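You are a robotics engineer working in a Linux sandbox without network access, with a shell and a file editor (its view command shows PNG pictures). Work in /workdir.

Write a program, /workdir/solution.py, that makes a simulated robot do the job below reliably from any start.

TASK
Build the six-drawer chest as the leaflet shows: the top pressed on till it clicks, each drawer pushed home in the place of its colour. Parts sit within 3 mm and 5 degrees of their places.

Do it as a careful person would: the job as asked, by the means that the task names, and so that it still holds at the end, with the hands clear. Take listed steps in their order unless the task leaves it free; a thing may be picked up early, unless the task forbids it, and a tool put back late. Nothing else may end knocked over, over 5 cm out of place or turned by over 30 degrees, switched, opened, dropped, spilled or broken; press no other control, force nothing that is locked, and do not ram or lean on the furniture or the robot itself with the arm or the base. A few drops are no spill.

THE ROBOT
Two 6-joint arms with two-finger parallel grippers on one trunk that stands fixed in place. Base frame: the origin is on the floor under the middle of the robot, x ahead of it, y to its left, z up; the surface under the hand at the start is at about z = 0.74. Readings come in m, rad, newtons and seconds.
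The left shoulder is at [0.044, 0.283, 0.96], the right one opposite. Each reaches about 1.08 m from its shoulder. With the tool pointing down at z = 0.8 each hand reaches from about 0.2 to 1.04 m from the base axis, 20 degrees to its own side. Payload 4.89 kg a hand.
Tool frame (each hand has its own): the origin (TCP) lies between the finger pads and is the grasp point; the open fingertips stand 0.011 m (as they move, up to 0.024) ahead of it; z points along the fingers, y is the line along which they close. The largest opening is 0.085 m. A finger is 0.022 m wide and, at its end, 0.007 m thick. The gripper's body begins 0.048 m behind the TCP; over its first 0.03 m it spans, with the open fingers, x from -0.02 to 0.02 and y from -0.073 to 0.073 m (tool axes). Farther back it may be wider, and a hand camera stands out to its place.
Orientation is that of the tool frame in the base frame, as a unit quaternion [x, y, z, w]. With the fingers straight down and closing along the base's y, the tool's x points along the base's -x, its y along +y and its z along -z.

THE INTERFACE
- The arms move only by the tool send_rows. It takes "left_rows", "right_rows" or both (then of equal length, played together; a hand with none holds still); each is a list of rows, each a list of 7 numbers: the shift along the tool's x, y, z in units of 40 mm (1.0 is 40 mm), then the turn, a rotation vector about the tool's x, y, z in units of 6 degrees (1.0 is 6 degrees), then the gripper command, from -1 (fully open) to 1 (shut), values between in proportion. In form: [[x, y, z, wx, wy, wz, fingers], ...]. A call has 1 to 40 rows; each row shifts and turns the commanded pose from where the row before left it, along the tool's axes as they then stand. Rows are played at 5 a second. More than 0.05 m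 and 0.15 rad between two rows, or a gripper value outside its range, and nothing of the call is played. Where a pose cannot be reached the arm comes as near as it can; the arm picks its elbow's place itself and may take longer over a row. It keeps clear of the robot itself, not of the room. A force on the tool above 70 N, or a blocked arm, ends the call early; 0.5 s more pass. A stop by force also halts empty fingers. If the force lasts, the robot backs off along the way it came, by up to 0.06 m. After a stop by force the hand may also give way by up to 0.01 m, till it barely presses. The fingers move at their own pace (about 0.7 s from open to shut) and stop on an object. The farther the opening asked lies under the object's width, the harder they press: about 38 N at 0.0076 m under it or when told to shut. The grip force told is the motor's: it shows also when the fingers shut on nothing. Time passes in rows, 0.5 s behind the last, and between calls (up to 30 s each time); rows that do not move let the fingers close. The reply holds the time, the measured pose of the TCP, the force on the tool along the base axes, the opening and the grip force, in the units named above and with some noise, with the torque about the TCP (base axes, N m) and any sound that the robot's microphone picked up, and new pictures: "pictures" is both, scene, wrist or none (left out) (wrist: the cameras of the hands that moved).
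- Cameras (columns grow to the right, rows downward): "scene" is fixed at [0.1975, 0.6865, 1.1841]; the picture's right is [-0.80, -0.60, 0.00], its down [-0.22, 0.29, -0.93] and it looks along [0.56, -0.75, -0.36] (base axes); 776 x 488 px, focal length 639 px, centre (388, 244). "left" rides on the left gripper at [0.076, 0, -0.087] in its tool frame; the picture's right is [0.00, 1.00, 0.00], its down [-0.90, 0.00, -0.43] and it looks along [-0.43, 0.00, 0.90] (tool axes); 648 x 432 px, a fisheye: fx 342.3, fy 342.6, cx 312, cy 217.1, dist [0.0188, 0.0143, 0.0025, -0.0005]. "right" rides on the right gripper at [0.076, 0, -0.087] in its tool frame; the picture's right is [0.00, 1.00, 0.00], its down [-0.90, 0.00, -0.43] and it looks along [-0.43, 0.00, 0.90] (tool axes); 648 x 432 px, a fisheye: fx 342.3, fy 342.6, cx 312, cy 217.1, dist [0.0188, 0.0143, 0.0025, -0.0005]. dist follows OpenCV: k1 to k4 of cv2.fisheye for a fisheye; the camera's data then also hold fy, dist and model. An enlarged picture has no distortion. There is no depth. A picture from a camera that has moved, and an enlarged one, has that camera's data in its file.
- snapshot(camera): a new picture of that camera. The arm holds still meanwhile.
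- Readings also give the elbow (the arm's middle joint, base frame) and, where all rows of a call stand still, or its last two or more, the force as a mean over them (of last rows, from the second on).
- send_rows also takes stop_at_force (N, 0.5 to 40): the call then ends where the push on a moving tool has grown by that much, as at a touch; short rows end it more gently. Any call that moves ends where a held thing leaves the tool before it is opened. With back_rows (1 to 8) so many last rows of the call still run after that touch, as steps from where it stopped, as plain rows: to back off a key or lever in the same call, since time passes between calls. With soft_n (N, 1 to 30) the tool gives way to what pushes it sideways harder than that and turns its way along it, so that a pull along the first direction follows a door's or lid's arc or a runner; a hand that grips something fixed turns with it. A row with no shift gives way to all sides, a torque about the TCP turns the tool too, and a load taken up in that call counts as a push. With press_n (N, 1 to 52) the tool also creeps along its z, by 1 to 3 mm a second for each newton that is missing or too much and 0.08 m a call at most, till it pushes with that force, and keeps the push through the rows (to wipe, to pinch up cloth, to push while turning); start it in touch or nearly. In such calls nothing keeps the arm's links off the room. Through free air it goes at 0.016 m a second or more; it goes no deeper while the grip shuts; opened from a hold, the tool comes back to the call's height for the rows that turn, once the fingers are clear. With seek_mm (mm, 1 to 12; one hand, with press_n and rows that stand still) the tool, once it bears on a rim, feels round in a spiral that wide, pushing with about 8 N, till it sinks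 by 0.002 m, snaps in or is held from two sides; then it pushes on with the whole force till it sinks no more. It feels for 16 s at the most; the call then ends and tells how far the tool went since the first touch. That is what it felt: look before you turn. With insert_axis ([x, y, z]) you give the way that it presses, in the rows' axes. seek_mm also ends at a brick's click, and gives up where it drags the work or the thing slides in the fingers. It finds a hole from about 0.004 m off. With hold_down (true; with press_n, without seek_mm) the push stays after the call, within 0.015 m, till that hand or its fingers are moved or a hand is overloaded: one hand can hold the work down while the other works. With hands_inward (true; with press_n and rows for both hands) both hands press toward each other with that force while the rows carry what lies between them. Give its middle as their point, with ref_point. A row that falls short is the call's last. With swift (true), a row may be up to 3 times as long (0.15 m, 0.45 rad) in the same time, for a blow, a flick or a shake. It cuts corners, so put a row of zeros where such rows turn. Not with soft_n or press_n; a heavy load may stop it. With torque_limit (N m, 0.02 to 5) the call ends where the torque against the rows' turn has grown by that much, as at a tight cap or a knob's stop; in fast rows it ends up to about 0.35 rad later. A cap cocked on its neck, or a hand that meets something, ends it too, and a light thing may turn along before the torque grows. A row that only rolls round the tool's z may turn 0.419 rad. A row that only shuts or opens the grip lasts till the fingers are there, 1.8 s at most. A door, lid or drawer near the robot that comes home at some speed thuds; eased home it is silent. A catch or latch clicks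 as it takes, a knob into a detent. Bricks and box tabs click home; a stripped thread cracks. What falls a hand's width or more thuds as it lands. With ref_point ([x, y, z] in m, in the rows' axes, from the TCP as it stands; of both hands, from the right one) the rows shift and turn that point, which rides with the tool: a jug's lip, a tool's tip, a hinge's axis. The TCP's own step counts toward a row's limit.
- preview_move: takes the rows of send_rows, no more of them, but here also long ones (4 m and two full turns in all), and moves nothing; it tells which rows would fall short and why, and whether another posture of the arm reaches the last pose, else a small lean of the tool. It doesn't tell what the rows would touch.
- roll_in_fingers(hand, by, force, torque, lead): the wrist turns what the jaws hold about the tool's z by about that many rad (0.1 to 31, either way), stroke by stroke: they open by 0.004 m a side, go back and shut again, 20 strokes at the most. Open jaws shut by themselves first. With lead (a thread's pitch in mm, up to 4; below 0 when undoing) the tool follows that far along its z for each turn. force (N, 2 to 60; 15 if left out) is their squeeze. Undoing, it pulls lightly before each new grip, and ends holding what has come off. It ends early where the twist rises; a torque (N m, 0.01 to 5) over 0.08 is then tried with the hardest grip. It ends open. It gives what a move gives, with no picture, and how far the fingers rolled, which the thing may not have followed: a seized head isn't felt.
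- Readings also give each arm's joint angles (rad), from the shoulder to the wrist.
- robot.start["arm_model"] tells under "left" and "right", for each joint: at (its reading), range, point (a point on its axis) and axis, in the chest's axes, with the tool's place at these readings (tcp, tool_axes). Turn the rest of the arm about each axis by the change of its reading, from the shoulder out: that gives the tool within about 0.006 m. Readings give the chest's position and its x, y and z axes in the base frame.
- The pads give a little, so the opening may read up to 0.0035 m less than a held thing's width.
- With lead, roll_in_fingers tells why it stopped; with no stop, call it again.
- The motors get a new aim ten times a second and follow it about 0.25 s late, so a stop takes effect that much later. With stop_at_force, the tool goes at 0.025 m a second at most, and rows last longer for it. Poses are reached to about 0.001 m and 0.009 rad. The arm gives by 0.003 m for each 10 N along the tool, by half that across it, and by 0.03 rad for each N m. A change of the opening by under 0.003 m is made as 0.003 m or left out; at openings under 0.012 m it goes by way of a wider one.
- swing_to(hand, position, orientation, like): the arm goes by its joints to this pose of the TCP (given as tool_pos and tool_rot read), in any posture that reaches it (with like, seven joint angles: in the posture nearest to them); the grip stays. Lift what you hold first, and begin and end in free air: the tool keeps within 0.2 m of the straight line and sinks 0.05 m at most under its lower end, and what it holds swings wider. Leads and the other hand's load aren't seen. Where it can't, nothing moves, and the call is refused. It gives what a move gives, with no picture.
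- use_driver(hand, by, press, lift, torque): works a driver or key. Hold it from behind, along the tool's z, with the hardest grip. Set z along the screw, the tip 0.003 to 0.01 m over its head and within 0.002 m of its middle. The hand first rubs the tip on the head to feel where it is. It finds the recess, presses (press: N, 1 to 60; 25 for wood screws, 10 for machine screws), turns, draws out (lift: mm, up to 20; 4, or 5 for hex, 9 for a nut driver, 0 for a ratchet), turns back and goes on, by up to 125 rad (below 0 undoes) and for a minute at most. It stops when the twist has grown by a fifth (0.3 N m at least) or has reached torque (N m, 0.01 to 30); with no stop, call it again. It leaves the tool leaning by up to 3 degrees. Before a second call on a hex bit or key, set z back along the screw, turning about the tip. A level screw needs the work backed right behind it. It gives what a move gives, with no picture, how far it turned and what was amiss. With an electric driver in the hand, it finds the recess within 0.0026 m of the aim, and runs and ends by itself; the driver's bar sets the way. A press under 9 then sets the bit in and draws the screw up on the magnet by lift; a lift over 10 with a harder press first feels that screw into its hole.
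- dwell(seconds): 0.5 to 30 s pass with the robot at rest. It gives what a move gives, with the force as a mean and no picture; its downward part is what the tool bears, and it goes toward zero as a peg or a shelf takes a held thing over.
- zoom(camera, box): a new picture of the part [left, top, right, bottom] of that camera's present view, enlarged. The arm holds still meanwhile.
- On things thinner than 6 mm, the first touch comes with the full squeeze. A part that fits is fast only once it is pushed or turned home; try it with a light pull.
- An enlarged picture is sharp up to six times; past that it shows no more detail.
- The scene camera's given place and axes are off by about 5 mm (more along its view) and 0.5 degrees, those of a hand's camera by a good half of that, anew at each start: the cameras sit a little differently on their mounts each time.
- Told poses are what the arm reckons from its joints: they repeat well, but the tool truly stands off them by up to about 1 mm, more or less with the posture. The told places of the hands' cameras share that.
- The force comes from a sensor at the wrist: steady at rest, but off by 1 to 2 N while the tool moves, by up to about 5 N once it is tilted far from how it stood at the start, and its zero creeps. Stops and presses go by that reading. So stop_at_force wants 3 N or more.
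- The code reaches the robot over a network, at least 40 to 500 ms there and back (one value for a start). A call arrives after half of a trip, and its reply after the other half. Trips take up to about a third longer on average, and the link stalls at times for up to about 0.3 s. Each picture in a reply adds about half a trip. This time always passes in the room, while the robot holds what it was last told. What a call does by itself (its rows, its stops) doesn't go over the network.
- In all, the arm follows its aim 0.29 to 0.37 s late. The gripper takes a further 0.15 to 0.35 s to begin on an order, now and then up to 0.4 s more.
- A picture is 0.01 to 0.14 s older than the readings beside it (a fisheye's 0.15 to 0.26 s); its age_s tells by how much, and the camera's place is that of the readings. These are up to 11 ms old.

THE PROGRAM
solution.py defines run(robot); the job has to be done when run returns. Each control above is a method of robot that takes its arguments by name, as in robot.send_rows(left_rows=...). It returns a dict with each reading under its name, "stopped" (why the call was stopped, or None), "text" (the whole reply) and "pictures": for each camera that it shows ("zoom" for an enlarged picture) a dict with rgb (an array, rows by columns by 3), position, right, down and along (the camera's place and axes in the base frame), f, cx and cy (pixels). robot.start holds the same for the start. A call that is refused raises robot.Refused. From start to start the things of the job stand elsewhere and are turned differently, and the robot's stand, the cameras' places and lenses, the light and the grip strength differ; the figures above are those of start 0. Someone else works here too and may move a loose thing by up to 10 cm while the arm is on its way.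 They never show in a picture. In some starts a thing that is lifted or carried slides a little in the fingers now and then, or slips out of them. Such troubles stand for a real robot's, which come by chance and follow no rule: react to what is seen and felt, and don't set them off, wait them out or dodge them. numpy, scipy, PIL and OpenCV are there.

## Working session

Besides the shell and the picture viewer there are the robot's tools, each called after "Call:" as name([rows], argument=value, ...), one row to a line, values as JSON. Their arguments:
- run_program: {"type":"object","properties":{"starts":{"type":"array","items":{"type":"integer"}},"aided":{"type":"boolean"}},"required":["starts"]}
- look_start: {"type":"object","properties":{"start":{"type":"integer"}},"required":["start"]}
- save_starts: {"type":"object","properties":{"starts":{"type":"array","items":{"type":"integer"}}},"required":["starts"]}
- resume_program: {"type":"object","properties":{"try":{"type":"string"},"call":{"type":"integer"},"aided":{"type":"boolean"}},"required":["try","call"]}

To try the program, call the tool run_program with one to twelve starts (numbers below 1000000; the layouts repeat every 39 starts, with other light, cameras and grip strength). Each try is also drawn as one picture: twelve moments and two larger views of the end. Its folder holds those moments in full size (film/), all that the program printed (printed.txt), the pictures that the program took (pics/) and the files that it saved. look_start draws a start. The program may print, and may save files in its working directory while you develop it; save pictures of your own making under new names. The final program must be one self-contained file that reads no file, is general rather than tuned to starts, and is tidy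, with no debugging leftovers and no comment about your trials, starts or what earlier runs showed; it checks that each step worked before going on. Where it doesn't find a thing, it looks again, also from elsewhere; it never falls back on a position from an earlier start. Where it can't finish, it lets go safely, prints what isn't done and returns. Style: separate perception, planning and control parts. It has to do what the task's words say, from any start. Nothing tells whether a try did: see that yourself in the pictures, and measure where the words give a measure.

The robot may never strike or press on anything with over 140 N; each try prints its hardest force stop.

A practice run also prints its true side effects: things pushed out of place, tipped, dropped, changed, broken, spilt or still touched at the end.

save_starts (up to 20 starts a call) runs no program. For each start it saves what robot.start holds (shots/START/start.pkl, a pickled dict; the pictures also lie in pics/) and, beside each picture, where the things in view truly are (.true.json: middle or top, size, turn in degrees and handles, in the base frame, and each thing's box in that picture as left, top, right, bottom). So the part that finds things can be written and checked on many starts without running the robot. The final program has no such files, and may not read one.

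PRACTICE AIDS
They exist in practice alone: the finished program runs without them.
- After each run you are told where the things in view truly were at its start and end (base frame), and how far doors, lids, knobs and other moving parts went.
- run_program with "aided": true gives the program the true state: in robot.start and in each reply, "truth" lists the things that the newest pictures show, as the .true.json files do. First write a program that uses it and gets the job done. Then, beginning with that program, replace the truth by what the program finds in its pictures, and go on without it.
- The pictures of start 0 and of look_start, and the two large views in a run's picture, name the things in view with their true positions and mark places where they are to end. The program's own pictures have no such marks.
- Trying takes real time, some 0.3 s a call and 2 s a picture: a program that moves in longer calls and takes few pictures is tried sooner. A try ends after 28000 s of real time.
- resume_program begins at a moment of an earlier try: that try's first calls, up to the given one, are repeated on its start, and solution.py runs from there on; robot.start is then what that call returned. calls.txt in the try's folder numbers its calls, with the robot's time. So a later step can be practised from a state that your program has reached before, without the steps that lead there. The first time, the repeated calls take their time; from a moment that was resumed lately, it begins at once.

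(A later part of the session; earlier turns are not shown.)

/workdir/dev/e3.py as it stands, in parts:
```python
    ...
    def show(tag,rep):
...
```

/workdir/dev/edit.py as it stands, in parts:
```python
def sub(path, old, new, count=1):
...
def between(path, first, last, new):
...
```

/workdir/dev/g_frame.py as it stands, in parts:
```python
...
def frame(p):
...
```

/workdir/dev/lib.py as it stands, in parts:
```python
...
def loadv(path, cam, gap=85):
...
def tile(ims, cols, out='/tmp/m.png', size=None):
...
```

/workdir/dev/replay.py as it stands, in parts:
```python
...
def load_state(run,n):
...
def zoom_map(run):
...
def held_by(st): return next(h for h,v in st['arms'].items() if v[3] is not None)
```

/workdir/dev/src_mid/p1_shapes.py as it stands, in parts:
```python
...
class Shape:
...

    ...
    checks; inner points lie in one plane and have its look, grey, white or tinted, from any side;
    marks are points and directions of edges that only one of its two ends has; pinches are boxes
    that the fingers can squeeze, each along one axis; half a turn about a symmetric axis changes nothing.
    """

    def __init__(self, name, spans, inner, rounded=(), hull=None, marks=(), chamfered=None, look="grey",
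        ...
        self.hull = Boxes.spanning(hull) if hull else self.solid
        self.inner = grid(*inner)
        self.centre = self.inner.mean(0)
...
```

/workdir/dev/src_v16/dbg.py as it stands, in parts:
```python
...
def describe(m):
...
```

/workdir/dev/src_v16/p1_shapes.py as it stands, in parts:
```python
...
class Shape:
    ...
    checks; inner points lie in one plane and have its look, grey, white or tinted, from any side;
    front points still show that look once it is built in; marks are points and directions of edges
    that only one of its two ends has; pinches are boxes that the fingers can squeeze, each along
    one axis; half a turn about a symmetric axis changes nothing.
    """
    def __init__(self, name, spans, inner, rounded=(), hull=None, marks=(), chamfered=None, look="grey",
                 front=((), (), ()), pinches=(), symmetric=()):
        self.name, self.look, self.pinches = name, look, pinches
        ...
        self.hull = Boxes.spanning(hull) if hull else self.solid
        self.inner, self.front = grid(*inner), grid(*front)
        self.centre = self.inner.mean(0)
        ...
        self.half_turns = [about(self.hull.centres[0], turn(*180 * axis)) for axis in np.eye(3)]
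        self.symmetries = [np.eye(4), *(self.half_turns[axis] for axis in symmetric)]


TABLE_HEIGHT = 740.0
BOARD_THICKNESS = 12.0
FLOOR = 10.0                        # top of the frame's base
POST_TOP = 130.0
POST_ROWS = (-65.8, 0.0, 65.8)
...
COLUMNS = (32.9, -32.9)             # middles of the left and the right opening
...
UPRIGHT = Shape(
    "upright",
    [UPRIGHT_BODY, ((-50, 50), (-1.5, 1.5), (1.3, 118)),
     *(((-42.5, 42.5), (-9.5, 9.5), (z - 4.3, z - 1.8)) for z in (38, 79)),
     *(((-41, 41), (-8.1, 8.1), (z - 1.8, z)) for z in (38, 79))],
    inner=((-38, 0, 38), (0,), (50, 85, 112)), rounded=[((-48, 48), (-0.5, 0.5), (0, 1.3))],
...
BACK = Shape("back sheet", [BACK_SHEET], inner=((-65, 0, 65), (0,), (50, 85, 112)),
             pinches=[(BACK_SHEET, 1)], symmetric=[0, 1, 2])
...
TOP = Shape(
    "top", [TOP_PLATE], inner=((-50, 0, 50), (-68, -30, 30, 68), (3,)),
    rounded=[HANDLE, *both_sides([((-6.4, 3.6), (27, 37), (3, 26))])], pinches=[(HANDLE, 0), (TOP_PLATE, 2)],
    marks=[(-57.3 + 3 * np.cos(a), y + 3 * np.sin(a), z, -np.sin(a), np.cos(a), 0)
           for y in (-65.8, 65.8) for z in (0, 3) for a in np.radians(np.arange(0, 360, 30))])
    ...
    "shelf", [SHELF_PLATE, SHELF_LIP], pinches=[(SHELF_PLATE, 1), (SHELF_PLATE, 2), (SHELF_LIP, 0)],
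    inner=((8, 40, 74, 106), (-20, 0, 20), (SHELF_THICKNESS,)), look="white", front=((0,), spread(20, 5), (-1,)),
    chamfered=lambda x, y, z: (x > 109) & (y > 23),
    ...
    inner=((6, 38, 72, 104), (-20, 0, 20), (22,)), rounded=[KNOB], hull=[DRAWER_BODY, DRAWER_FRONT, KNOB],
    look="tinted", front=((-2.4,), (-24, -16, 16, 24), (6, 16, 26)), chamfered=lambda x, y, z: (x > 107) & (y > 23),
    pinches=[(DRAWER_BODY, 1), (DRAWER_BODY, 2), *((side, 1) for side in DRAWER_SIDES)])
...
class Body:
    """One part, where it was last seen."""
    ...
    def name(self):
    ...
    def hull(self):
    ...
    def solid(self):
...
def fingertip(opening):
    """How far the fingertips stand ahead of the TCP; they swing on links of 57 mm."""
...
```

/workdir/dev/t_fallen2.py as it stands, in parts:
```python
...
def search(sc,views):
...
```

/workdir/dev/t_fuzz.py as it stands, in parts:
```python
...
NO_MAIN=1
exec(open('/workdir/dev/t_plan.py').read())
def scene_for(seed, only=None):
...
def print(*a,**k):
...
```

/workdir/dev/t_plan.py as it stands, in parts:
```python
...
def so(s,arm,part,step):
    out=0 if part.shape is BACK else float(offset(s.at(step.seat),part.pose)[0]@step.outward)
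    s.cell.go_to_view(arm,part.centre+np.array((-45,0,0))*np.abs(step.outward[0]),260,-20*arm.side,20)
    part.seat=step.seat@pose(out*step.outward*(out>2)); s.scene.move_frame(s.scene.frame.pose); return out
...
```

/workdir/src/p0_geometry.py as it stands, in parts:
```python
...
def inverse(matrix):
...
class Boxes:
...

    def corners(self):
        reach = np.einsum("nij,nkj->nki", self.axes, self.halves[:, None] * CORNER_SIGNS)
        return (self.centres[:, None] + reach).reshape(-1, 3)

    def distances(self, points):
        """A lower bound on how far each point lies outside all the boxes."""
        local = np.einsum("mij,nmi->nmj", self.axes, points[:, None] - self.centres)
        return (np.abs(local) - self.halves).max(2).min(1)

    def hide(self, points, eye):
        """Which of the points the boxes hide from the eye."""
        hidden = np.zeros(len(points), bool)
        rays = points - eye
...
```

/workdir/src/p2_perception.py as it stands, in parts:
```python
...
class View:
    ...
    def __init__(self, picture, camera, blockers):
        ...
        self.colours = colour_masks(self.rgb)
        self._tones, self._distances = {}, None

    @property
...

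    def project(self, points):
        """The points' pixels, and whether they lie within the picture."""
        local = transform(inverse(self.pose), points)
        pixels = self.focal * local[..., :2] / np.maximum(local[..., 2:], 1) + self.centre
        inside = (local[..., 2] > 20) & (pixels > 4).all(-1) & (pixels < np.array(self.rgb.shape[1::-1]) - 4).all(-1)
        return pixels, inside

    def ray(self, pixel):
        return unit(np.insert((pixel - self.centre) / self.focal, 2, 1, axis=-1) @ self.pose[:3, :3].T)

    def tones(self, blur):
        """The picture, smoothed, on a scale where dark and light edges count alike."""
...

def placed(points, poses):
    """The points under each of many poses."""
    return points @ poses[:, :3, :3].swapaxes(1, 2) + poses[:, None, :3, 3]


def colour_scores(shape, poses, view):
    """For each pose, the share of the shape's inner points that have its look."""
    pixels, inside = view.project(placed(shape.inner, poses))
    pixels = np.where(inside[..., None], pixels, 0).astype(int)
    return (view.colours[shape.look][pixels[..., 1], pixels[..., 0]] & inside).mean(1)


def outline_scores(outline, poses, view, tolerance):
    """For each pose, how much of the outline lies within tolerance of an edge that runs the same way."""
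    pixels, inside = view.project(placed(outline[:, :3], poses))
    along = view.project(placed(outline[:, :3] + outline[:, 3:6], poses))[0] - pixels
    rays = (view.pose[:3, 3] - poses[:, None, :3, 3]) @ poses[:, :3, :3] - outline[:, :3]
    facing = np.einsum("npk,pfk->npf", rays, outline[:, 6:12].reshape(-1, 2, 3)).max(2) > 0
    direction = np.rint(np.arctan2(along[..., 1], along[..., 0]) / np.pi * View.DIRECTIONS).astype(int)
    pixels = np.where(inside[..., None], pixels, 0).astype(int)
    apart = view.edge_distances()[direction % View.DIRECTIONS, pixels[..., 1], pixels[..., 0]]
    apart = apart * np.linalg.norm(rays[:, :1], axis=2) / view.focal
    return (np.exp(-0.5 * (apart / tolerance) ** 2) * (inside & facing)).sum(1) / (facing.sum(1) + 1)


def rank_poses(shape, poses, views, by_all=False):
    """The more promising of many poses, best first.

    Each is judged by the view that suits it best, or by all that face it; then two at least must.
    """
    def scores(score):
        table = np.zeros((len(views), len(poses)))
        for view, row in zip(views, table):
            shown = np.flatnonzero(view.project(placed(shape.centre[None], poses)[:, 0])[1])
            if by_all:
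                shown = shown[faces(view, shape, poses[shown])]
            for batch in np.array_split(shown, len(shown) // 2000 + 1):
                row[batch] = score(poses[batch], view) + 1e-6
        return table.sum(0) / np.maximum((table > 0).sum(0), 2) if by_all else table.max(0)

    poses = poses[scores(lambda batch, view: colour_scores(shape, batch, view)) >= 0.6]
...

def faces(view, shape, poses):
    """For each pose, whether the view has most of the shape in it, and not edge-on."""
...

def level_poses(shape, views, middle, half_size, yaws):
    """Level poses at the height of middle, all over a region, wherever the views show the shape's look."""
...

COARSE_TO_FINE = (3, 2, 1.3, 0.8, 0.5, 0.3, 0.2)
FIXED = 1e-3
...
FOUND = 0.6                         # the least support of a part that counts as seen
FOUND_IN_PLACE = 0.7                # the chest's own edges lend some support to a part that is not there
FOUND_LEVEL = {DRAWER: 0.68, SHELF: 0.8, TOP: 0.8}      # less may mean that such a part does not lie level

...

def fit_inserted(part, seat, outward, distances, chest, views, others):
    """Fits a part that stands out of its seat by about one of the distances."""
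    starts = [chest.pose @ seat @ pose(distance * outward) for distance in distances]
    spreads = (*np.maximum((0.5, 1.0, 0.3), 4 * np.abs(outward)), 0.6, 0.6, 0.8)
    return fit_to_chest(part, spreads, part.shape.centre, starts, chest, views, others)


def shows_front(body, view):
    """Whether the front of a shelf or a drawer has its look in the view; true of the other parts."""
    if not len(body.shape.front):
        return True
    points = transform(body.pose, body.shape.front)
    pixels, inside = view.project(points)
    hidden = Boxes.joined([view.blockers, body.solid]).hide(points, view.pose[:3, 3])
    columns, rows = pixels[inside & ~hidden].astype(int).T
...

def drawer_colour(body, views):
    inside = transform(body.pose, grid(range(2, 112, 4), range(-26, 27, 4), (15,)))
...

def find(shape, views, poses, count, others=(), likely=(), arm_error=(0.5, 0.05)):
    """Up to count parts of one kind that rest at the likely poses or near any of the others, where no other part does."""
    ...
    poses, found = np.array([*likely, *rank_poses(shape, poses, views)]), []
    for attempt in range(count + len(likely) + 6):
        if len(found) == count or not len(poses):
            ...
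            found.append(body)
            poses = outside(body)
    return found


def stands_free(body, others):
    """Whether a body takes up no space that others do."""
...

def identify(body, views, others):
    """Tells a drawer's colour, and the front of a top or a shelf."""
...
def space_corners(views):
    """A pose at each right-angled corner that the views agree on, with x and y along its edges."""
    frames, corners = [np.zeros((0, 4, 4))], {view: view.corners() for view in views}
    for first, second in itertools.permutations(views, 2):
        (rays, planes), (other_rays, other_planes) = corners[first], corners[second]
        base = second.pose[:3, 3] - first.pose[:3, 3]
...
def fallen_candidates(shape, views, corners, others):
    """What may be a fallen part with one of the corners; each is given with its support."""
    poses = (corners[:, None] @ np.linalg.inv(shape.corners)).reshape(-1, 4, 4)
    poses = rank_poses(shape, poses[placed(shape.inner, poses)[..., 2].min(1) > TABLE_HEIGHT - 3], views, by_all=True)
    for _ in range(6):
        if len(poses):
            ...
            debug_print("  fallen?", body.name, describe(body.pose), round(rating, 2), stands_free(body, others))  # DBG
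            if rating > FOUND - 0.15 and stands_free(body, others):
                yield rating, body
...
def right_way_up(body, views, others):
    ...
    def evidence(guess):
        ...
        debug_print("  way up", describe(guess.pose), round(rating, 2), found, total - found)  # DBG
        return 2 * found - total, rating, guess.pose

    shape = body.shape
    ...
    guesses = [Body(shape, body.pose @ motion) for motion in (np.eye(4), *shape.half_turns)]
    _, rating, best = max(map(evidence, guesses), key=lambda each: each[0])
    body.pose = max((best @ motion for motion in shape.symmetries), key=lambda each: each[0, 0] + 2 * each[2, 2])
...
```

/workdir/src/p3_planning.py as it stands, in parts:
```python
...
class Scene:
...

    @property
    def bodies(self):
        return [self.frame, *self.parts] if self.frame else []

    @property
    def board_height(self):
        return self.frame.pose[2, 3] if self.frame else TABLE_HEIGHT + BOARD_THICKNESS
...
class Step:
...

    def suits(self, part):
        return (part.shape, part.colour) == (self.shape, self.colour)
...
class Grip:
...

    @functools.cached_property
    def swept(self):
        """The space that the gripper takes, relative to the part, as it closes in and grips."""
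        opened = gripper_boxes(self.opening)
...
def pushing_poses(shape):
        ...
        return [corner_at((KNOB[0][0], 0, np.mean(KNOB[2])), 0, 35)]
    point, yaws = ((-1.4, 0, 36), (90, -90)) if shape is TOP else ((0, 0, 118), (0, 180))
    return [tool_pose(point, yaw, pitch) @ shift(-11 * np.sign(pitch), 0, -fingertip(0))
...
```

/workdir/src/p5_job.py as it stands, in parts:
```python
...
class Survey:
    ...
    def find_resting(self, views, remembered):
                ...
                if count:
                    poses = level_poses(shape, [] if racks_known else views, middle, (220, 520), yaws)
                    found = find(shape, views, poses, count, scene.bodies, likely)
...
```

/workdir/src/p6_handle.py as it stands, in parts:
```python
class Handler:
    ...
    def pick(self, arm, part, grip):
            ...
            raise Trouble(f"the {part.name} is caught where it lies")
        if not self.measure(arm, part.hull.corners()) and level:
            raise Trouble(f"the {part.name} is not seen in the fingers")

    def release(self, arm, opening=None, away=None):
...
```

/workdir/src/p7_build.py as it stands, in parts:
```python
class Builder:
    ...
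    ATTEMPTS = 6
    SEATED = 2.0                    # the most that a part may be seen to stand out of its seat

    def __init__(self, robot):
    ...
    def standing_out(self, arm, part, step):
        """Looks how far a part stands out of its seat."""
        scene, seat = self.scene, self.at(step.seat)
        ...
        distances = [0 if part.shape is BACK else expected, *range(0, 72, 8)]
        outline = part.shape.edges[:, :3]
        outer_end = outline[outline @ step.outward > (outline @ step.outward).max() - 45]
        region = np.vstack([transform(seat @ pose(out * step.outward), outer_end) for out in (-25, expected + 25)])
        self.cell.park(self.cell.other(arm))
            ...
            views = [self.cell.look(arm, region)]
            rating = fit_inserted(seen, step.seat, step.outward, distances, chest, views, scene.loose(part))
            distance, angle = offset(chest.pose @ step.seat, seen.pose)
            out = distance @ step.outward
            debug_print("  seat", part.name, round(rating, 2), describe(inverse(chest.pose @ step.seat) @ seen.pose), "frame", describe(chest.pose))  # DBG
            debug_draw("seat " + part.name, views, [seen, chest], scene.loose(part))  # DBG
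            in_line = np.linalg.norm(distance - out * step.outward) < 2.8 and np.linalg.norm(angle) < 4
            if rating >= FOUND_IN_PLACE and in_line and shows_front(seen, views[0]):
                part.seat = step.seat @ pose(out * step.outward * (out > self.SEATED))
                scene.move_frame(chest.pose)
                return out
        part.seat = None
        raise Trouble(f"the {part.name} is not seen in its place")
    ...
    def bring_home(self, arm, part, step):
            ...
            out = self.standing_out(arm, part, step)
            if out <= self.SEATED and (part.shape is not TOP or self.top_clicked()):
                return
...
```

```bash
cd /workdir && export OMP_NUM_THREADS=1 && cat > dev/t_survey.py <<'EOF'
"""t_survey.py RUN [call]: replays find_resting on the five sweep pictures before a checkpoint; time and memory"""
exec(open('/workdir/dev/replay.py').read())
import resource, cProfile, pstats
def debug_print(*a): pass
rss=lambda: resource.getrusage(resource.RUSAGE_SELF).ru_maxrss//1024
for run in sys.argv[1:]:
    if run=='prof': continue
    n=int(re.search(r'CHECKPOINT call (\d+)',open(f'/workdir/runs/{run}/log.txt').read())[1])
    sc,cams,st,bodies=load_state(run,n); zs=zoom_map(run); calls=[c for c in zs if c<=n][-5:]
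    vs=[loadv(zs[c],cams['left' if sc.frame.pose[1,3]+y>0 else 'right']) for c,y in zip(calls,(-380,-220,-40,180,340))]
    old=sc.parts; sc.parts=[]
    class C: scene=sc
    r0=rss(); t=time.process_time(); pr=cProfile.Profile()
    if 'prof' in sys.argv: pr.enable()
    Survey(C).find_resting(vs,[]); pr.disable()
    err=[min(np.abs(p.pose-q.pose)[:3].max() for q in old if q.name==p.name) for p in sc.parts]
    print(run,len(sc.parts),'cpu',round(time.process_time()-t),'rss',r0,rss(),'maxdiff',np.round(max(err),2),flush=True)
    if 'prof' in sys.argv: pstats.Stats(pr).sort_stats('cumtime').print_stats(22)
EOF
python3 dev/t_survey.py 024_start53 prof | cut -c1-150; python3 dev/t_survey.py 024_start41
```

```text
024_start53 15 cpu 26 rss 115 667 maxdiff 0.01
         575898 function calls (575890 primitive calls) in 25.903 seconds

   Ordered by: cumulative time
   List reduced from 264 to 22 due to restriction <22>

   ncalls  tottime  percall  cumtime  percall filename:lineno(function)
        1    0.001    0.001   25.903   25.903 /workdir/src/p5_job.py:193(find_resting)
        5    0.010    0.002   25.649    5.130 /workdir/src/p2_perception.py:427(find)
        5    0.023    0.005   16.470    3.294 /workdir/src/p2_perception.py:266(rank_poses)
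       15    0.122    0.008   16.439    1.096 /workdir/src/p2_perception.py:271(scores)
      390    0.004    0.000   13.279    0.034 /workdir/src/p2_perception.py:283(<lambda>)
      390    2.200    0.006   13.275    0.034 /workdir/src/p2_perception.py:253(outline_scores)
     3149    2.896    0.001    7.087    0.002 /workdir/src/p2_perception.py:68(project)
       56    0.208    0.004    6.789    0.121 /workdir/src/p2_perception.py:429(outside)
       56    1.748    0.031    6.182    0.110 /workdir/src/p0_geometry.py:124(distances)
    75095    5.897    0.000    5.897    0.000 {method 'reduce' of 'numpy.ufunc' objects}
      461    5.477    0.012    5.477    0.012 {built-in method numpy._core._multiarray_umath.c_einsum}
    29018    0.020    0.000    2.812    0.000 {method 'max' of 'numpy.ndarray' objects}
     6298    0.019    0.000    2.522    0.000 {method 'all' of 'numpy.ndarray' objects}
     1786    2.222    0.001    2.228    0.001 /workdir/src/p2_perception.py:241(placed)
       16    0.001    0.000    2.133    0.133 /workdir/src/p2_perception.py:334(fit_resting)
       28    0.001    0.000    2.131    0.076 /workdir/src/p2_perception.py:339(fit)
      859    0.001    0.000    2.041    0.002 /workdir/src/p2_perception.py:281(<lambda>)
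      859    0.225    0.000    2.040    0.002 /workdir/src/p2_perception.py:246(colour_scores)
       28    0.033    0.001    1.849    0.066 /workdir/src/p2_perception.py:180(refine)


024_start41 15 cpu 33 rss 115 1154 maxdiff 0.01
```

```bash
cd /workdir && export OMP_NUM_THREADS=1 && cat > /tmp/e5.py <<'EOF'
exec(open('/workdir/dev/edit.py').read())
between('p0_geometry.py','    def distances(self, points):','    def hide(','''    def distances(self, points):
        """A lower bound on how far each point lies outside all the boxes."""
        nearest = np.full(len(points), np.inf)
        for centre, axes, half in zip(self.centres, self.axes, self.halves):
            nearest = np.minimum(nearest, (np.abs(axes.T @ (points - centre).T) - half[:, None]).max(0))
        return nearest

''')
sub('p2_perception.py','''        self._tones, self._distances = {}, None
''','')
between('p2_perception.py','    def project(self, points):','    def ray(','''    def project(self, points):
        """The points' pixels, and whether they lie within the picture."""
        to_camera, (height, width, _) = inverse(self.pose), self.rgb.shape
        local = to_camera[:3, :3] @ np.reshape(points, (-1, 3)).T + to_camera[:3, 3:]
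        columns, rows = pixels = self.focal * local[:2] / np.maximum(local[2], 1) + self.centre[:, None]
        inside = (local[2] > 20) & (columns > 4) & (columns < width - 4) & (rows > 4) & (rows < height - 4)
        return pixels.T.reshape(*points.shape[:-1], 2), inside.reshape(points.shape[:-1])

''')
between('p2_perception.py','    def tones(self, blur):','    def corners(self):','''    @functools.lru_cache(maxsize=12)
    def tones(self, blur):
        """The picture, smoothed, on a scale where dark and light edges count alike."""
        return cv2.GaussianBlur(20 * np.sqrt(self.rgb.astype(np.float32) + 8), (0, 0), blur)

    @functools.cached_property
    def edge_distances(self):
        """For each direction of edge, how far each pixel lies from such an edge, in quarters of a pixel."""
        slopes = np.array([cv2.Sobel(self.tones(1), cv2.CV_32F, *order) for order in ((1, 0), (0, 1))])
        strongest = (slopes ** 2).sum(0).argmax(2)[None, ..., None]
        across, down = np.take_along_axis(slopes, strongest, 3)[..., 0]
        edges = cv2.Canny(across.astype(np.int16), down.astype(np.int16), 16, 28, L2gradient=True) > 0
        direction = np.degrees(np.arctan2(down, across)) + 90
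        chosen = (edges & (np.abs(wrap(2 * (direction - angle))) < 44)
                  for angle in np.arange(self.DIRECTIONS) * 180 / self.DIRECTIONS)
        return np.array([cv2.convertScaleAbs(cv2.distanceTransform(np.uint8(~each), cv2.DIST_L2, 3).clip(0, 99), alpha=4)
                         for each in chosen])

''')
sub('p2_perception.py','    def corners(self):\n','    @functools.cached_property\n    def corners(self):\n')
sub('p2_perception.py','''    frames, corners = [np.zeros((0, 4, 4))], {view: view.corners() for view in views}
''','''    frames = [np.zeros((0, 4, 4))]
''')
sub('p2_perception.py','= corners[first], corners[second]','= first.corners, second.corners')
between('p2_perception.py','def placed(points, poses):','def faces(','''def placed(points, poses):
    """The points under each of many poses."""
    moved = poses[:, :3].reshape(-1, 4) @ np.insert(points, 3, 1, axis=1).T
    return moved.reshape(len(poses), 3, len(points)).swapaxes(1, 2)


def colour_scores(shape, poses, view):
    """For each pose, the share of the shape's inner points that have its look."""
    pixels, inside = view.project(placed(shape.inner, poses))
    columns, rows = (pixels.T * inside.T).astype(int)
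    return (view.colours[shape.look][rows, columns] & inside.T).mean(0)


def outline_scores(outline, poses, view, tolerance):
    """For each pose, how much of the outline lies within tolerance of an edge that runs the same way."""
    points = outline[:, :3]
    pixels, inside = view.project(placed(points, poses))
    across, down = (view.project(placed(points + outline[:, 3:6], poses))[0] - pixels).T
    direction = np.rint(np.arctan2(down, across, dtype=np.float32) * (View.DIRECTIONS / np.pi)).astype(int)
    eyes = np.einsum("nk,nkj->jn", view.pose[:3, 3] - poses[:, :3, 3], poses[:, :3, :3])
    facing = np.logical_or(*(normals @ eyes > (normals * points).sum(1, keepdims=True)
                             for normals in (outline[:, 6:9], outline[:, 9:12])))
    columns, rows = (pixels.T * inside.T).astype(int)
    apart = view.edge_distances[direction % View.DIRECTIONS, rows, columns]
    apart = apart * np.float32(np.linalg.norm(eyes.T - points[0], axis=1) / (4 * view.focal * tolerance))
    return (np.exp(-0.5 * apart ** 2) * (inside.T & facing)).sum(0) / (facing.sum(0) + 1)


def rank_poses(shape, batches, views, by_all=False):
    """The more promising of many poses, which come in batches; the best first.

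    Each is judged by the view that suits it best, or by all that face it; then two at least must.
    """
    def scores(poses, score):
        table = np.zeros((len(views), len(poses)))
        for view, row in zip(views, table):
            shown = np.flatnonzero(view.project(placed(shape.centre[None], poses)[:, 0])[1])
            if by_all:
                shown = shown[faces(view, shape, poses[shown])]
            for some in np.array_split(shown, len(shown) // 500 + 1):
                row[some] = score(poses[some], view) + 1e-6
        return table.sum(0) / np.maximum((table > 0).sum(0), 2) if by_all else table.max(0)

    def by_outline(poses, count):
        return scores(poses, lambda some, view: outline_scores(shape.outline[:count], some, view, 2.5))

    kept, merits = np.zeros((0, 4, 4)), np.zeros(0)
    for poses in batches:
        poses = poses[scores(poses, functools.partial(colour_scores, shape)) >= 0.6]
        kept, merits = np.concatenate([kept, poses]), np.concatenate([merits, by_outline(poses, 24)])
        best = np.argsort(-merits)[:6000]
        kept, merits = kept[best], merits[best]
    return kept[np.argsort(-by_outline(kept, 200))]


''')
between('p2_perception.py','def level_poses(','COARSE_TO_FINE =','''def level_poses(shape, views, middle, half_size, yaws, others=()):
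    """Yields for each yaw the level poses at the height of middle, all over a region.

    They lie wherever the views show the shape's look and none of the other bodies stands.
    """
    spots = grid(spread(half_size[0], 4), spread(half_size[1], 4), (0,)) + middle
    centres = spots + (0, 0, shape.centre[2])
    coloured = np.zeros(len(spots), bool)
    for view in views:
        pixels, inside = view.project(centres)
        columns, rows = (pixels.T * inside).astype(int)
        coloured |= inside & (cv2.dilate(np.uint8(view.colours[shape.look]), np.ones((9, 9)))[rows, columns] > 0)
    spots = spots[coloured & (Boxes.joined(other.hull for other in others).distances(centres) > 7)]
    for yaw in yaws:
        poses = np.tile(turn(z=yaw) @ shift(*-shape.centre[:2]), (len(spots), 1, 1))
        poses[:, :3, 3] += spots
        yield poses


''')
between('p2_perception.py','def find(shape','    for attempt in range(count','''def find(shape, views, batches, count, others=(), likely=(), arm_error=(0.5, 0.05)):
    """Up to count parts of one kind that rest at the likely poses or near any in the batches, where no other part does."""
    poses, found = np.array([*likely, *rank_poses(shape, batches, views)]), []
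''')
sub('p2_perception.py','''            poses = outside(body)
''','''            poses = poses[body.hull.distances(placed(shape.centre[None], poses)[:, 0]) > 7]
''')
sub('p5_job.py','middle, (220, 520), yaws)','middle, (220, 520), yaws, scene.bodies)')
between('p2_perception.py','def stands_free','def identify','''def stands_free(body, others, overlap=2.5):
    """Whether a body takes up no space that others do, and is not one of them seen anew."""
    return (body.solid.clearance(Boxes.joined(other.solid for other in others)) > -overlap
            and all(np.linalg.norm(body.centre - other.centre) > 10 for other in others if other.shape is body.shape))


''')
between('p2_perception.py','''    poses = (corners[:, None] @ np.linalg.inv''','''    for _ in range(6):''','''    def above_table(poses):
        return poses[placed(shape.inner, poses)[..., 2].min(1) > TABLE_HEIGHT - 3]

    poses = rank_poses(shape, (above_table(corners @ inverse(each)) for each in shape.corners), views, by_all=True)
''')
sub('p2_perception.py','if rating > FOUND - 0.15 and stands_free(body, others):','if rating > FOUND - 0.15 and stands_free(body, others, overlap=7):')
sub('p2_perception.py','''        return 2 * found - total, rating, guess.pose
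''','''        return stands_free(guess, others), 2 * found - total, rating, guess.pose
''')
sub('p2_perception.py','''    _, rating, best = max(map(evidence, guesses), key=lambda each: each[0])''','''    *_, rating, best = max(map(evidence, guesses), key=lambda each: each[:2])''')
between('p2_perception.py','def shows_front','def drawer_colour','')
sub('p7_build.py',' and shows_front(seen, views[0])','')
sub('p1_shapes.py','''    front points still show that look once it is built in; marks are points and directions of edges
    that only one of its two ends has; pinches are boxes that the fingers can squeeze, each along
    one axis; half a turn about a symmetric axis changes nothing.''','''    marks are points and directions of edges that only one of its two ends has; pinches are boxes
    that the fingers can squeeze, each along one axis; half a turn about a symmetric axis changes nothing.''')
sub('p1_shapes.py','front=((), (), ()), pinches=()','pinches=()')
sub('p1_shapes.py','self.inner, self.front = grid(*inner), grid(*front)','self.inner = grid(*inner)')
sub('p1_shapes.py',' front=((0,), spread(20, 5), (-1,)),','')
sub('p1_shapes.py',' front=((-2.4,), (-24, -16, 16, 24), (6, 16, 26)),','')
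EOF
python3 /tmp/e5.py; python3 dev/t_survey.py 024_start53 prof | cut -c1-150 | head -24; python3 dev/t_survey.py 024_start41 024_start42 024_start56 024_start50
```

```text
024_start53 15 cpu 8 rss 116 186 maxdiff 0.04
         1120633 function calls (1120625 primitive calls) in 7.505 seconds

   Ordered by: cumulative time
   List reduced from 278 to 22 due to restriction <22>

   ncalls  tottime  percall  cumtime  percall filename:lineno(function)
        1    0.000    0.000    7.505    7.505 /workdir/src/p5_job.py:193(find_resting)
        5    0.011    0.002    7.501    1.500 /workdir/src/p2_perception.py:428(find)
        5    0.061    0.012    5.158    1.032 /workdir/src/p2_perception.py:269(rank_poses)
      205    0.127    0.001    4.872    0.024 /workdir/src/p2_perception.py:274(scores)
      105    0.000    0.000    3.654    0.035 /workdir/src/p2_perception.py:284(by_outline)
     1799    0.008    0.000    3.422    0.002 /workdir/src/p2_perception.py:285(<lambda>)
     1799    1.032    0.001    3.414    0.002 /workdir/src/p2_perception.py:254(outline_scores)
       16    0.000    0.000    2.084    0.130 /workdir/src/p2_perception.py:347(fit_resting)
       28    0.001    0.000    2.082    0.074 /workdir/src/p2_perception.py:352(fit)
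       28    0.034    0.001    1.804    0.064 /workdir/src/p2_perception.py:180(refine)
     9731    1.210    0.000    1.781    0.000 /workdir/src/p2_perception.py:67(project)
     3673    0.203    0.000    0.889    0.000 /workdir/src/p2_perception.py:247(colour_scores)
      290    0.017    0.000    0.888    0.003 /workdir/src/p2_perception.py:131(__init__)
      505    0.039    0.000    0.873    0.002 /workdir/src/p2_perception.py:138(measure)
     8327    0.336    0.000    0.791    0.000 /workdir/src/p2_perception.py:241(placed)
      290    0.637    0.002    0.783    0.003 /workdir/src/p0_geometry.py:131(hide)
      505    0.320    0.001    0.639    0.001 /workdir/src/p2_perception.py:110(edges_across)
024_start41 15 cpu 10 rss 116 186 maxdiff 0.01
024_start42 15 cpu 6 rss 186 248 maxdiff 0.02
024_start56 3 cpu 25 rss 248 290 maxdiff 0.88
024_start50 15 cpu 11 rss 290 290 maxdiff 0.06
```

```bash
cd /workdir && export OMP_NUM_THREADS=1 && cat > dev/t_seat2.py <<'EOF'
"""t_seat2.py RUN...: overall and outer-face support at the logged seat fits"""
exec(open('/workdir/dev/replay.py').read())
def debug_print(*a): pass
P=lambda a,b: pose(list(map(float,a.split())),Rotation.from_euler('xyz',list(map(float,b.split())),degrees=True).as_matrix())
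def seats(run):
    zs=zoom_map(run); zc=sorted(zs); n=None
    for l in open(f'/workdir/runs/{run}/log.txt'):
        m=re.search(r'STEP (the .*) (\w+)$',l)
        if m: title=m[1]
        m=re.search(r'CHECKPOINT call (\d+) \S+ (.*)',l)
        if m: n=int(m[1]) if m[2]=='fetched' else None; ck=n
        if n is None: continue
        m=re.search(r'\]   (seat|gauge) ([a-z ]+) ([\d.]+)',l)
        if not m: continue
        for _ in range(2 if m[1]=='gauge' and m[2] in ('upright','back sheet','top') else 1): n=next(c for c in zc if c>n)
        if m[1]=='seat':
            sc,cams,st,bodies=load_state(run,ck); hand=held_by(st); part=bodies[st['arms'][hand][3]]
            step=next(s for s in leaflet_steps(sc.colours) if s.title==title)
            g=re.search(r'\(([-\d. ]+)\|([-\d. ]+)\) frame \(([-\d. ]+)\|([-\d. ]+)\)',l)
            yield sc,part,step,loadv(zs[n],cams[hand],68),float(m[3]),P(g[1],g[2]),P(g[3],g[4])
if __name__=='__main__':
  for run in sys.argv[1:]:
    res=[]
    for sc,part,step,view,rating,rel,fr in seats(run):
        chest=sc.chest(part); seen=Body(part.shape,fr)
        r=fit_inserted(seen,step.seat,step.outward,[rel[:3,3]@step.outward],chest,[view],sc.loose(part))
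        e=part.shape.edges; d=e[:,:3]@step.outward; face=e[d>d.max()-3.1]
        f,t=count_edges(seen,[view],[chest,*sc.loose(part)],face,0.2)
        res.append((part.shape.name[0],rating,round(r,2),round(f/max(t,1),2),round(t/len(face),2)))
    good=[x for x in res if x[1]>0.8]
    print(run,{k:tuple(np.min([x[2:] for x in good if x[0]==k],0).tolist()) for k in dict.fromkeys(x[0] for x in good)},'|',*['%s %.2f/%.2f f%.2f v%.2f;'%x for x in res if x[1]<=0.8],flush=True)
EOF
(python3 dev/t_seat2.py $(ls runs | grep "^024" | grep -v "57\|58") > /tmp/a.txt 2>&1 & python3 dev/t_seat2.py $(ls runs | grep "^018") > /tmp/b.txt 2>&1; wait); cat /tmp/a.txt /tmp/b.txt | cut -c1-900
```

```text
024_start40 {'u': (0.95, 0.95, 0.84), 'b': (1.0, 1.0, 0.83), 't': (0.94, 0.94, 0.6), 's': (0.98, 0.99, 0.5), 'd': (0.97, 0.97, 0.55)} |
024_start41 {'u': (0.96, 0.98, 0.87), 'b': (0.99, 1.0, 0.83), 't': (0.86, 0.86, 0.61), 's': (0.98, 0.96, 0.51)} |
024_start42 {'u': (0.96, 0.98, 0.86), 'b': (1.0, 1.0, 0.82), 't': (0.91, 0.91, 0.61), 's': (0.99, 0.99, 0.51)} | s 0.68/0.68 f0.75 v0.54; s 0.80/0.80 f0.56 v0.51; s 0.74/0.75 f0.00 v0.00; s 0.79/0.76 f0.00 v0.00; s 0.64/0.65 f0.00 v0.02; s 0.47/0.47 f0.38 v0.54;
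024_start43 {'u': (0.97, 0.97, 0.84), 'b': (0.97, 0.97, 0.95)} |
024_start48 {'u': (0.97, 0.98, 0.84)} |
024_start49 {'u': (0.94, 0.96, 0.8), 'b': (1.0, 1.0, 0.83), 't': (0.87, 0.87, 0.61), 's': (0.95, 0.96, 0.54), 'd': (0.94, 0.96, 0.55)} |
024_start50 {'u': (0.97, 0.98, 0.88), 'b': (0.99, 0.99, 0.83), 't': (0.92, 0.92, 0.61), 's': (1.0, 1.0, 0.51)} | s 0.62/0.61 f0.51 v0.54; s 0.62/0.58 f0.44 v0.51; s 0.59/0.67 f0.49 v0.54; s 0.35/0.34 f0.40 v0.54; s 0.77/0.78 f1.00 v0.01; s 0.68/0.68 f0.61 v0.51; s 0.71/0.71 f0.00 v0.00; s 0.43/0.40 f0.41 v0.54; s 0.77/0.77 f0.96 v0.54; s 0.69/0.67 f0.00 v0.02; s 0.71/0.71 f0.87 v0.25;
024_start53 {'u': (0.95, 0.95, 0.87), 'b': (1.0, 1.0, 0.82), 't': (0.93, 0.93, 0.61), 's': (0.97, 0.97, 0.49), 'd': (0.95, 0.98, 0.55)} |
024_start54 {'u': (0.96, 0.98, 0.89), 'b': (1.0, 1.0, 0.83), 't': (0.93, 0.93, 0.6), 's': (0.87, 0.97, 0.51)} |
024_start56 {'u': (0.97, 0.97, 0.88), 'b': (1.0, 1.0, 0.84), 't': (0.96, 0.96, 0.6), 's': (0.98, 0.96, 0.51)} |
018_start0 {'u': (0.96, 0.98, 0.89)} |
018_start1 {'u': (0.97, 0.98, 0.86), 'b': (1.0, 1.0, 0.83), 't': (0.89, 0.89, 0.6), 's': (0.98, 0.97, 0.5), 'd': (0.96, 0.96, 0.5)} | d 0.58/0.59 f0.59 v0.30; d 0.60/0.60 f0.74 v0.47; d 0.69/0.52 f0.52 v0.34;
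018_start12 {'u': (0.95, 0.98, 0.9), 'b': (1.0, 1.0, 0.83), 't': (0.83, 0.83, 0.61), 's': (0.95, 0.97, 0.54)} |
018_start13 {'u': (0.96, 0.97, 0.84), 'b': (0.98, 1.0, 0.84), 't': (0.9, 0.9, 0.61), 's': (0.95, 0.97, 0.47), 'd': (0.96, 0.96, 0.55)} | t 0.23/0.23 f0.23 v0.63; t 0.34/0.32 f0.32 v0.51; t 0.25/0.21 f0.21 v0.45; t 0.31/0.32 f0.32 v0.46;
018_start14 {'u': (0.96, 0.99, 0.86), 'b': (0.99, 1.0, 0.82), 't': (0.83, 0.83, 0.6), 's': (0.88, 1.0, 0.54)} |
018_start5 {'u': (0.95, 0.95, 0.84), 'b': (0.99, 1.0, 0.82), 't': (0.91, 0.91, 0.6), 's': (0.97, 0.96, 0.47), 'd': (0.94, 0.96, 0.55)} |
018_start6 {'u': (0.96, 0.97, 0.89)} |
018_start7 {'u': (0.93, 0.95, 0.84)} |
018_start8 {'u': (0.97, 0.97, 0.86), 'b': (0.99, 1.0, 0.84), 't': (0.92, 0.92, 0.61), 's': (0.98, 0.97, 0.52), 'd': (0.94, 0.96, 0.55)} |
```

```bash
cd /workdir && export OMP_NUM_THREADS=1 && cat > /tmp/e6.py <<'EOF'
exec(open('/workdir/dev/edit.py').read())
between('p2_perception.py','def fit_inserted','def drawer_colour','''def fit_inserted(part, seat, outward, distances, chest, views, others):
    """Fits a part that stands out of its seat by about one of the distances; tells whether it is there.

    The chest's own edges lend support to the sides of a part that is not, so its outer face has to show.
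    """
    starts = [chest.pose @ seat @ pose(distance * outward) for distance in distances]
    spreads = (*np.maximum((0.5, 1.0, 0.3), 4 * np.abs(outward)), 0.6, 0.6, 0.8)
    rating = fit_to_chest(part, spreads, part.shape.centre, starts, chest, views, others)
    face = support(part, views, [chest, *others], part.shape.outer_edges(outward, 3.1), least=0.4)
    debug_print("    seen", round(rating, 2), "face", round(face, 2))  # DBG
    return rating >= FOUND and face >= FOUND_FACE


''')
sub('p2_perception.py','''FOUND_IN_PLACE = 0.7                # the chest's own edges lend some support to a part that is not there
''','''FOUND_FACE = 0.75                   # the same for the outer face of a part in its place
''')
sub('p1_shapes.py','''self.half_turns[axis] for axis in symmetric)]
''','''self.half_turns[axis] for axis in symmetric)]

    def outer_edges(self, direction, depth):
        """The edges that lie within some depth of the end that points this way."""
        along = self.edges[:, :3] @ direction
        return self.edges[along > along.max() - depth]
''')
sub('p7_build.py','''        outline = part.shape.edges[:, :3]
        outer_end = outline[outline @ step.outward > (outline @ step.outward).max() - 45]
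''','''        outer_end = part.shape.outer_edges(step.outward, 45)[:, :3]
''')
sub('p7_build.py','''            rating = fit_inserted(''','''            there = fit_inserted(''')
sub('p7_build.py','part.name, round(rating, 2), describe(inverse(chest.pose @ step.seat)','part.name, float(there), describe(inverse(chest.pose @ step.seat)')
sub('p7_build.py','''            in_line = np.linalg.norm(distance - out * step.outward) < 2.8 and np.linalg.norm(angle) < 4
            if rating >= FOUND_IN_PLACE and in_line:
                part.seat = step.seat @ pose(out * step.outward * (out > self.SEATED))
                scene.move_frame(chest.pose)
                return out
''','''            if there and np.linalg.norm(distance - out * step.outward) < 2.8 and np.linalg.norm(angle) < 4:
                out *= out > step.tolerance
                part.seat = step.seat @ pose(out * step.outward)
                scene.move_frame(chest.pose)
                return out
''')
sub('p7_build.py','''"""Looks how far a part stands out of its seat."""''','''"""Looks how far a part stands out of its seat; zero where it is home."""''')
sub('p7_build.py','if out <= self.SEATED and (','if not out and (')
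sub('p7_build.py','''    SEATED = 2.0                    # the most that a part may be seen to stand out of its seat
''','')
sub('p3_planning.py','''    def suits(self, part):''','''    @property
    def tolerance(self):
        """How far out of its seat the part may seem; the back sheet's height is hard to tell, and the top holds it down."""
        return 3.5 if self.shape is BACK else 2.0

    def suits(self, part):''')
between('p3_planning.py','''    point, yaws = ((-1.4, 0, 36)''',None,'''    points, yaws = {TOP: ([(-1.4, 0, 36)], (90, -90)), UPRIGHT: ([(0, 0, 118)], (0, 180)),
                    BACK: ([(x, 0, 118) for x in COLUMNS], (90, 0, 180))}[shape]
    return [tool_pose(point, yaw, pitch) @ shift(-11 * np.sign(pitch), 0, -fingertip(0))
            for pitch in (0, 12, 24, 36) for yaw in yaws for point in points]
''')
sub('p6_handle.py','''        if not self.measure(arm, part.hull.corners()) and level:
            raise Trouble(f"the {part.name} is not seen in the fingers")
''','''        if not self.measure(arm, part.hull.corners()) and arm.opening < 0.5:
            arm.let_go(grip.opening)
            part.pose = arm.taken_from
            raise Trouble(f"the {part.name} did not come up with the fingers")
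''')
sub('/workdir/dev/t_plan.py','''    out=0 if part.shape is BACK else float(offset(s.at(step.seat),part.pose)[0]@step.outward)
''','''    out=float(offset(s.at(step.seat),part.pose)[0]@step.outward)
    if part.seat is None and part.shape in (UPRIGHT,BACK): out=10.
    out*=out>2
''')
EOF
python3 /tmp/e6.py; sh dev/plan_all.sh
```

```text
0 15 ok 807 s 14 ['l>', 'moved(-157,-10)', 'moved(-157,-10)']
1 15 ok 833 s 13 ['l>', 'moved(-157,-10)', 'moved(-157,-10)']
2 15 ok 833 s 15 ['l>', 'moved(-157,-10)', 'moved(-157,-10)', 'moved(-158,-8)']
3 15 ok 789 s 12 ['l>', 'moved(-157,-10)']
4 15 ok 808 s 14 ['l>', 'moved(-157,-10)', 'moved(-157,-10)']
5 15 ok 847 s 14 ['l>', 'moved(-157,-10)', 'moved(-157,-10)', 'moved(-157,-10)']
6 15 ok 818 s 13 ['l>', 'detour2', 'detour5', 'moved(-157,-10)', 'moved(-157,-10)']
7 15 ok 843 s 14 ['l>', 'moved(-157,-10)', 'moved(-157,-10)', 'moved(-157,-10)']
8 15 ok 842 s 16 ['l>', 'moved(-157,-10)', 'moved(-157,-10)', 'moved(-158,-12)']
9 15 ok 810 s 12 ['l>', 'moved(-157,-10)', 'moved(-157,-10)']
10 15 ok 796 s 11 ['l>', 'detour2', 'moved(-157,-10)']
11 15 ok 798 s 13 ['l>', 'moved(-157,-10)']
12 15 ok 812 s 12 ['l>', 'moved(-157,-10)', 'moved(-157,-10)']
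13 15 ok 796 s 13 ['l>', 'detour2', 'detour5', 'moved(-157,-10)']
14 15 ok 830 s 13 ['l>', 'moved(-157,-10)', 'moved(-157,-10)']
15 15 ok 855 s 12 ['l>', 'moved(-157,-10)', 'moved(-158,-12)', 'moved(-157,-10)']
16 15 ok 804 s 11 ['l>', 'moved(-157,-10)']
17 15 ok 823 s 12 ['l>', 'moved(-157,-10)', 'moved(-157,-10)']
18 15 ok 798 s 11 ['l>', 'detour2', 'moved(-157,-10)']
19 15 ok 876 s 17 ['l>', 'moved(-157,-10)', 'moved(-157,-10)', 'moved(-157,-10)', 'moved(-157,-10)']
```

```bash
cd /workdir && python3 - <<'EOF'
import glob,re,collections,numpy as np
D=collections.defaultdict(list)
for f in sorted(glob.glob('runs/0[12][4-8]_*/log.txt')):
    run=f.split('/')[1]
    if run[:3] not in ('015','017','018','024'): continue
    last=None
    for l in open(f):
        m=re.search(r'\]   (still there|gauge) (?:red |blue |yellow )?([a-z ]+) ([\d.]+)',l)
        if m:
            k=m[1]+' '+m[2]+(' lift' if m[1]=='gauge' and last=='still there' else ''); last=m[1]
            D[k].append((float(m[3]),run))
        m=re.search(r'\] frame .*\) \[(.*)\]',l)
        if m:
            v=[float(x) for x in re.findall(r'\(([\d.]+)\)',m[1])]
            if v: D['calib'].append((round(min(np.mean(v[:4]),np.mean(v[4:])),2),run))
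        if 'surveyed' in l: last='s'
        m=re.search(r'candidate (?:red |blue |yellow )?([a-z ]+) \(.*\) ([\d.]+)',l)
        if m and last is None: D['find '+m[1]].append((float(m[2]),run))
        m=re.search(r'marks (\w+) \[([\d. ]+)\]',l)
        if m:
            v=list(map(float,m[2].split())); D['marks '+m[1]].append((round(abs(v[0]-v[1]),2),run))
for k in sorted(D):
    v=sorted(x for x in D[k] if x[0]>(0.55 if k.startswith('find') else -1)); print(k,len(v),'med',v[len(v)//2][0],' '.join(f'{a}:{r[1:3]}/{r[9:]}' for a,r in v[:12]))
EOF
```

```text
calib 43 med 0.81 0.75:18/14 0.77:15/13 0.78:15/12 0.78:15/6 0.78:17/14 0.78:18/0 0.78:24/53 0.78:24/57 0.78:24/58 0.8:15/11 0.8:15/4 0.8:15/7
find back sheet 10 med 0.86 0.79:24/53 0.84:24/42 0.84:24/49 0.85:24/43 0.86:24/54 0.86:24/56 0.87:24/48 0.88:24/40 0.88:24/41 0.89:24/50
find drawer 59 med 0.91 0.77:24/53 0.79:24/48 0.79:24/56 0.81:24/50 0.82:24/49 0.85:24/40 0.85:24/42 0.86:24/42 0.87:24/49 0.88:24/42 0.88:24/43 0.88:24/53
find frame 12 med 0.77 0.66:24/49 0.72:24/58 0.75:24/53 0.75:24/54 0.75:24/57 0.77:24/40 0.77:24/42 0.78:24/41 0.78:24/43 0.78:24/48 0.79:24/50 0.8:24/56
find shelf 40 med 0.98 0.88:24/48 0.89:24/43 0.89:24/53 0.9:24/49 0.9:24/54 0.91:24/40 0.91:24/56 0.92:24/41 0.92:24/43 0.93:24/42 0.93:24/50 0.93:24/56
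find top 10 med 0.98 0.92:24/40 0.92:24/54 0.96:24/49 0.97:24/48 0.98:24/41 0.98:24/42 0.98:24/43 0.98:24/50 0.98:24/53 0.98:24/56
find upright 30 med 0.81 0.74:24/53 0.76:24/41 0.76:24/53 0.77:24/42 0.77:24/54 0.78:24/49 0.79:24/53 0.79:24/56 0.8:24/40 0.8:24/41 0.8:24/48 0.8:24/49
gauge back sheet 105 med 0.9 0.48:24/48 0.51:24/48 0.51:24/48 0.52:24/48 0.52:24/48 0.53:24/48 0.79:15/11 0.8:18/12 0.8:24/40 0.81:15/12 0.82:15/10 0.82:18/12
gauge back sheet lift 44 med 0.87 0.53:24/48 0.54:24/48 0.55:24/48 0.55:24/48 0.56:24/48 0.58:24/48 0.78:15/3 0.78:24/40 0.8:18/13 0.81:17/13 0.82:17/12 0.82:24/53
gauge drawer 151 med 0.96 0.78:18/1 0.8:18/1 0.84:18/1 0.84:18/1 0.86:18/1 0.86:18/1 0.88:15/12 0.91:15/6 0.92:15/11 0.92:15/12 0.92:15/4 0.92:15/6
gauge drawer lift 166 med 0.97 0.83:18/1 0.86:18/1 0.9:15/11 0.9:15/11 0.9:15/7 0.9:15/8 0.9:17/16 0.9:17/8 0.92:15/6 0.92:15/7 0.92:24/40 0.92:24/53
gauge shelf 115 med 0.98 0.26:24/50 0.28:24/50 0.42:24/50 0.75:24/42 0.85:24/42 0.9:15/7 0.91:24/42 0.91:24/54 0.92:18/1 0.92:24/49 0.92:24/54 0.93:18/8
gauge shelf lift 98 med 0.99 0.91:15/3 0.97:15/6 0.97:18/8 0.97:24/40 0.98:15/13 0.98:15/7 0.98:17/13 0.98:17/6 0.98:24/40 0.98:24/49 0.99:15/10 0.99:15/10
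gauge top 52 med 0.94 0.89:15/12 0.91:15/6 0.91:18/14 0.92:15/13 0.92:15/6 0.92:18/13 0.92:24/53 0.92:24/56 0.93:15/1 0.93:15/10 0.93:15/11 0.93:15/8
gauge top lift 37 med 0.95 0.8:15/6 0.88:15/13 0.88:17/6 0.89:18/13 0.92:15/3 0.92:17/13 0.93:15/9 0.93:18/13 0.93:18/8 0.93:24/53 0.94:24/56 0.95:15/12
gauge upright 190 med 0.93 0.89:15/12 0.89:15/13 0.89:18/13 0.9:15/13 0.9:18/12 0.9:18/12 0.9:18/13 0.9:18/13 0.9:24/49 0.91:15/12 0.91:15/13 0.91:15/4
gauge upright lift 113 med 0.92 0.84:24/54 0.84:24/54 0.86:15/10 0.86:17/5 0.86:18/13 0.87:15/1 0.87:15/1 0.87:15/10 0.87:15/13 0.87:15/13 0.87:15/7 0.88:15/5
marks shelf 501 med 1.0 0.0:18/7 0.0:18/7 0.0:18/7 0.0:18/7 0.0:18/7 0.0:24/50 0.0:24/50 0.0:24/50 0.0:24/50 0.0:24/50 0.0:24/50 0.0:24/50
marks top 105 med 0.58 0.29:18/14 0.33:15/11 0.33:17/14 0.33:17/16 0.34:24/53 0.38:15/13 0.38:15/6 0.38:17/0 0.38:17/13 0.38:18/12 0.38:18/13 0.38:18/13
still there back sheet 45 med 0.99 0.74:17/7 0.85:15/10 0.85:24/48 0.85:24/48 0.86:24/48 0.86:24/48 0.86:24/48 0.87:17/6 0.88:15/7 0.88:18/12 0.88:18/14 0.88:24/48
still there drawer 174 med 0.98 0.1:15/13 0.14:15/8 0.66:17/0 0.71:18/1 0.86:18/1 0.91:15/6 0.93:15/11 0.93:24/49 0.93:24/49 0.93:24/49 0.94:15/11 0.94:15/13
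still there shelf 103 med 1.0 0.21:15/3 0.27:15/5 0.99:15/10 0.99:15/11 0.99:15/11 0.99:15/11 0.99:15/11 0.99:15/3 0.99:15/5 0.99:15/7 0.99:15/8 0.99:15/8
still there top 38 med 0.93 0.77:17/5 0.82:17/16 0.84:18/8 0.84:24/41 0.86:15/3 0.87:15/10 0.87:24/49 0.88:15/4 0.88:15/5 0.88:15/8 0.88:17/15 0.88:18/5
still there upright 115 med 0.95 0.45:17/0 0.89:17/0 0.9:15/4 0.9:18/0 0.91:15/11 0.91:15/4 0.91:15/9 0.91:17/12 0.91:17/16 0.92:15/8 0.92:17/14 0.92:18/0
```

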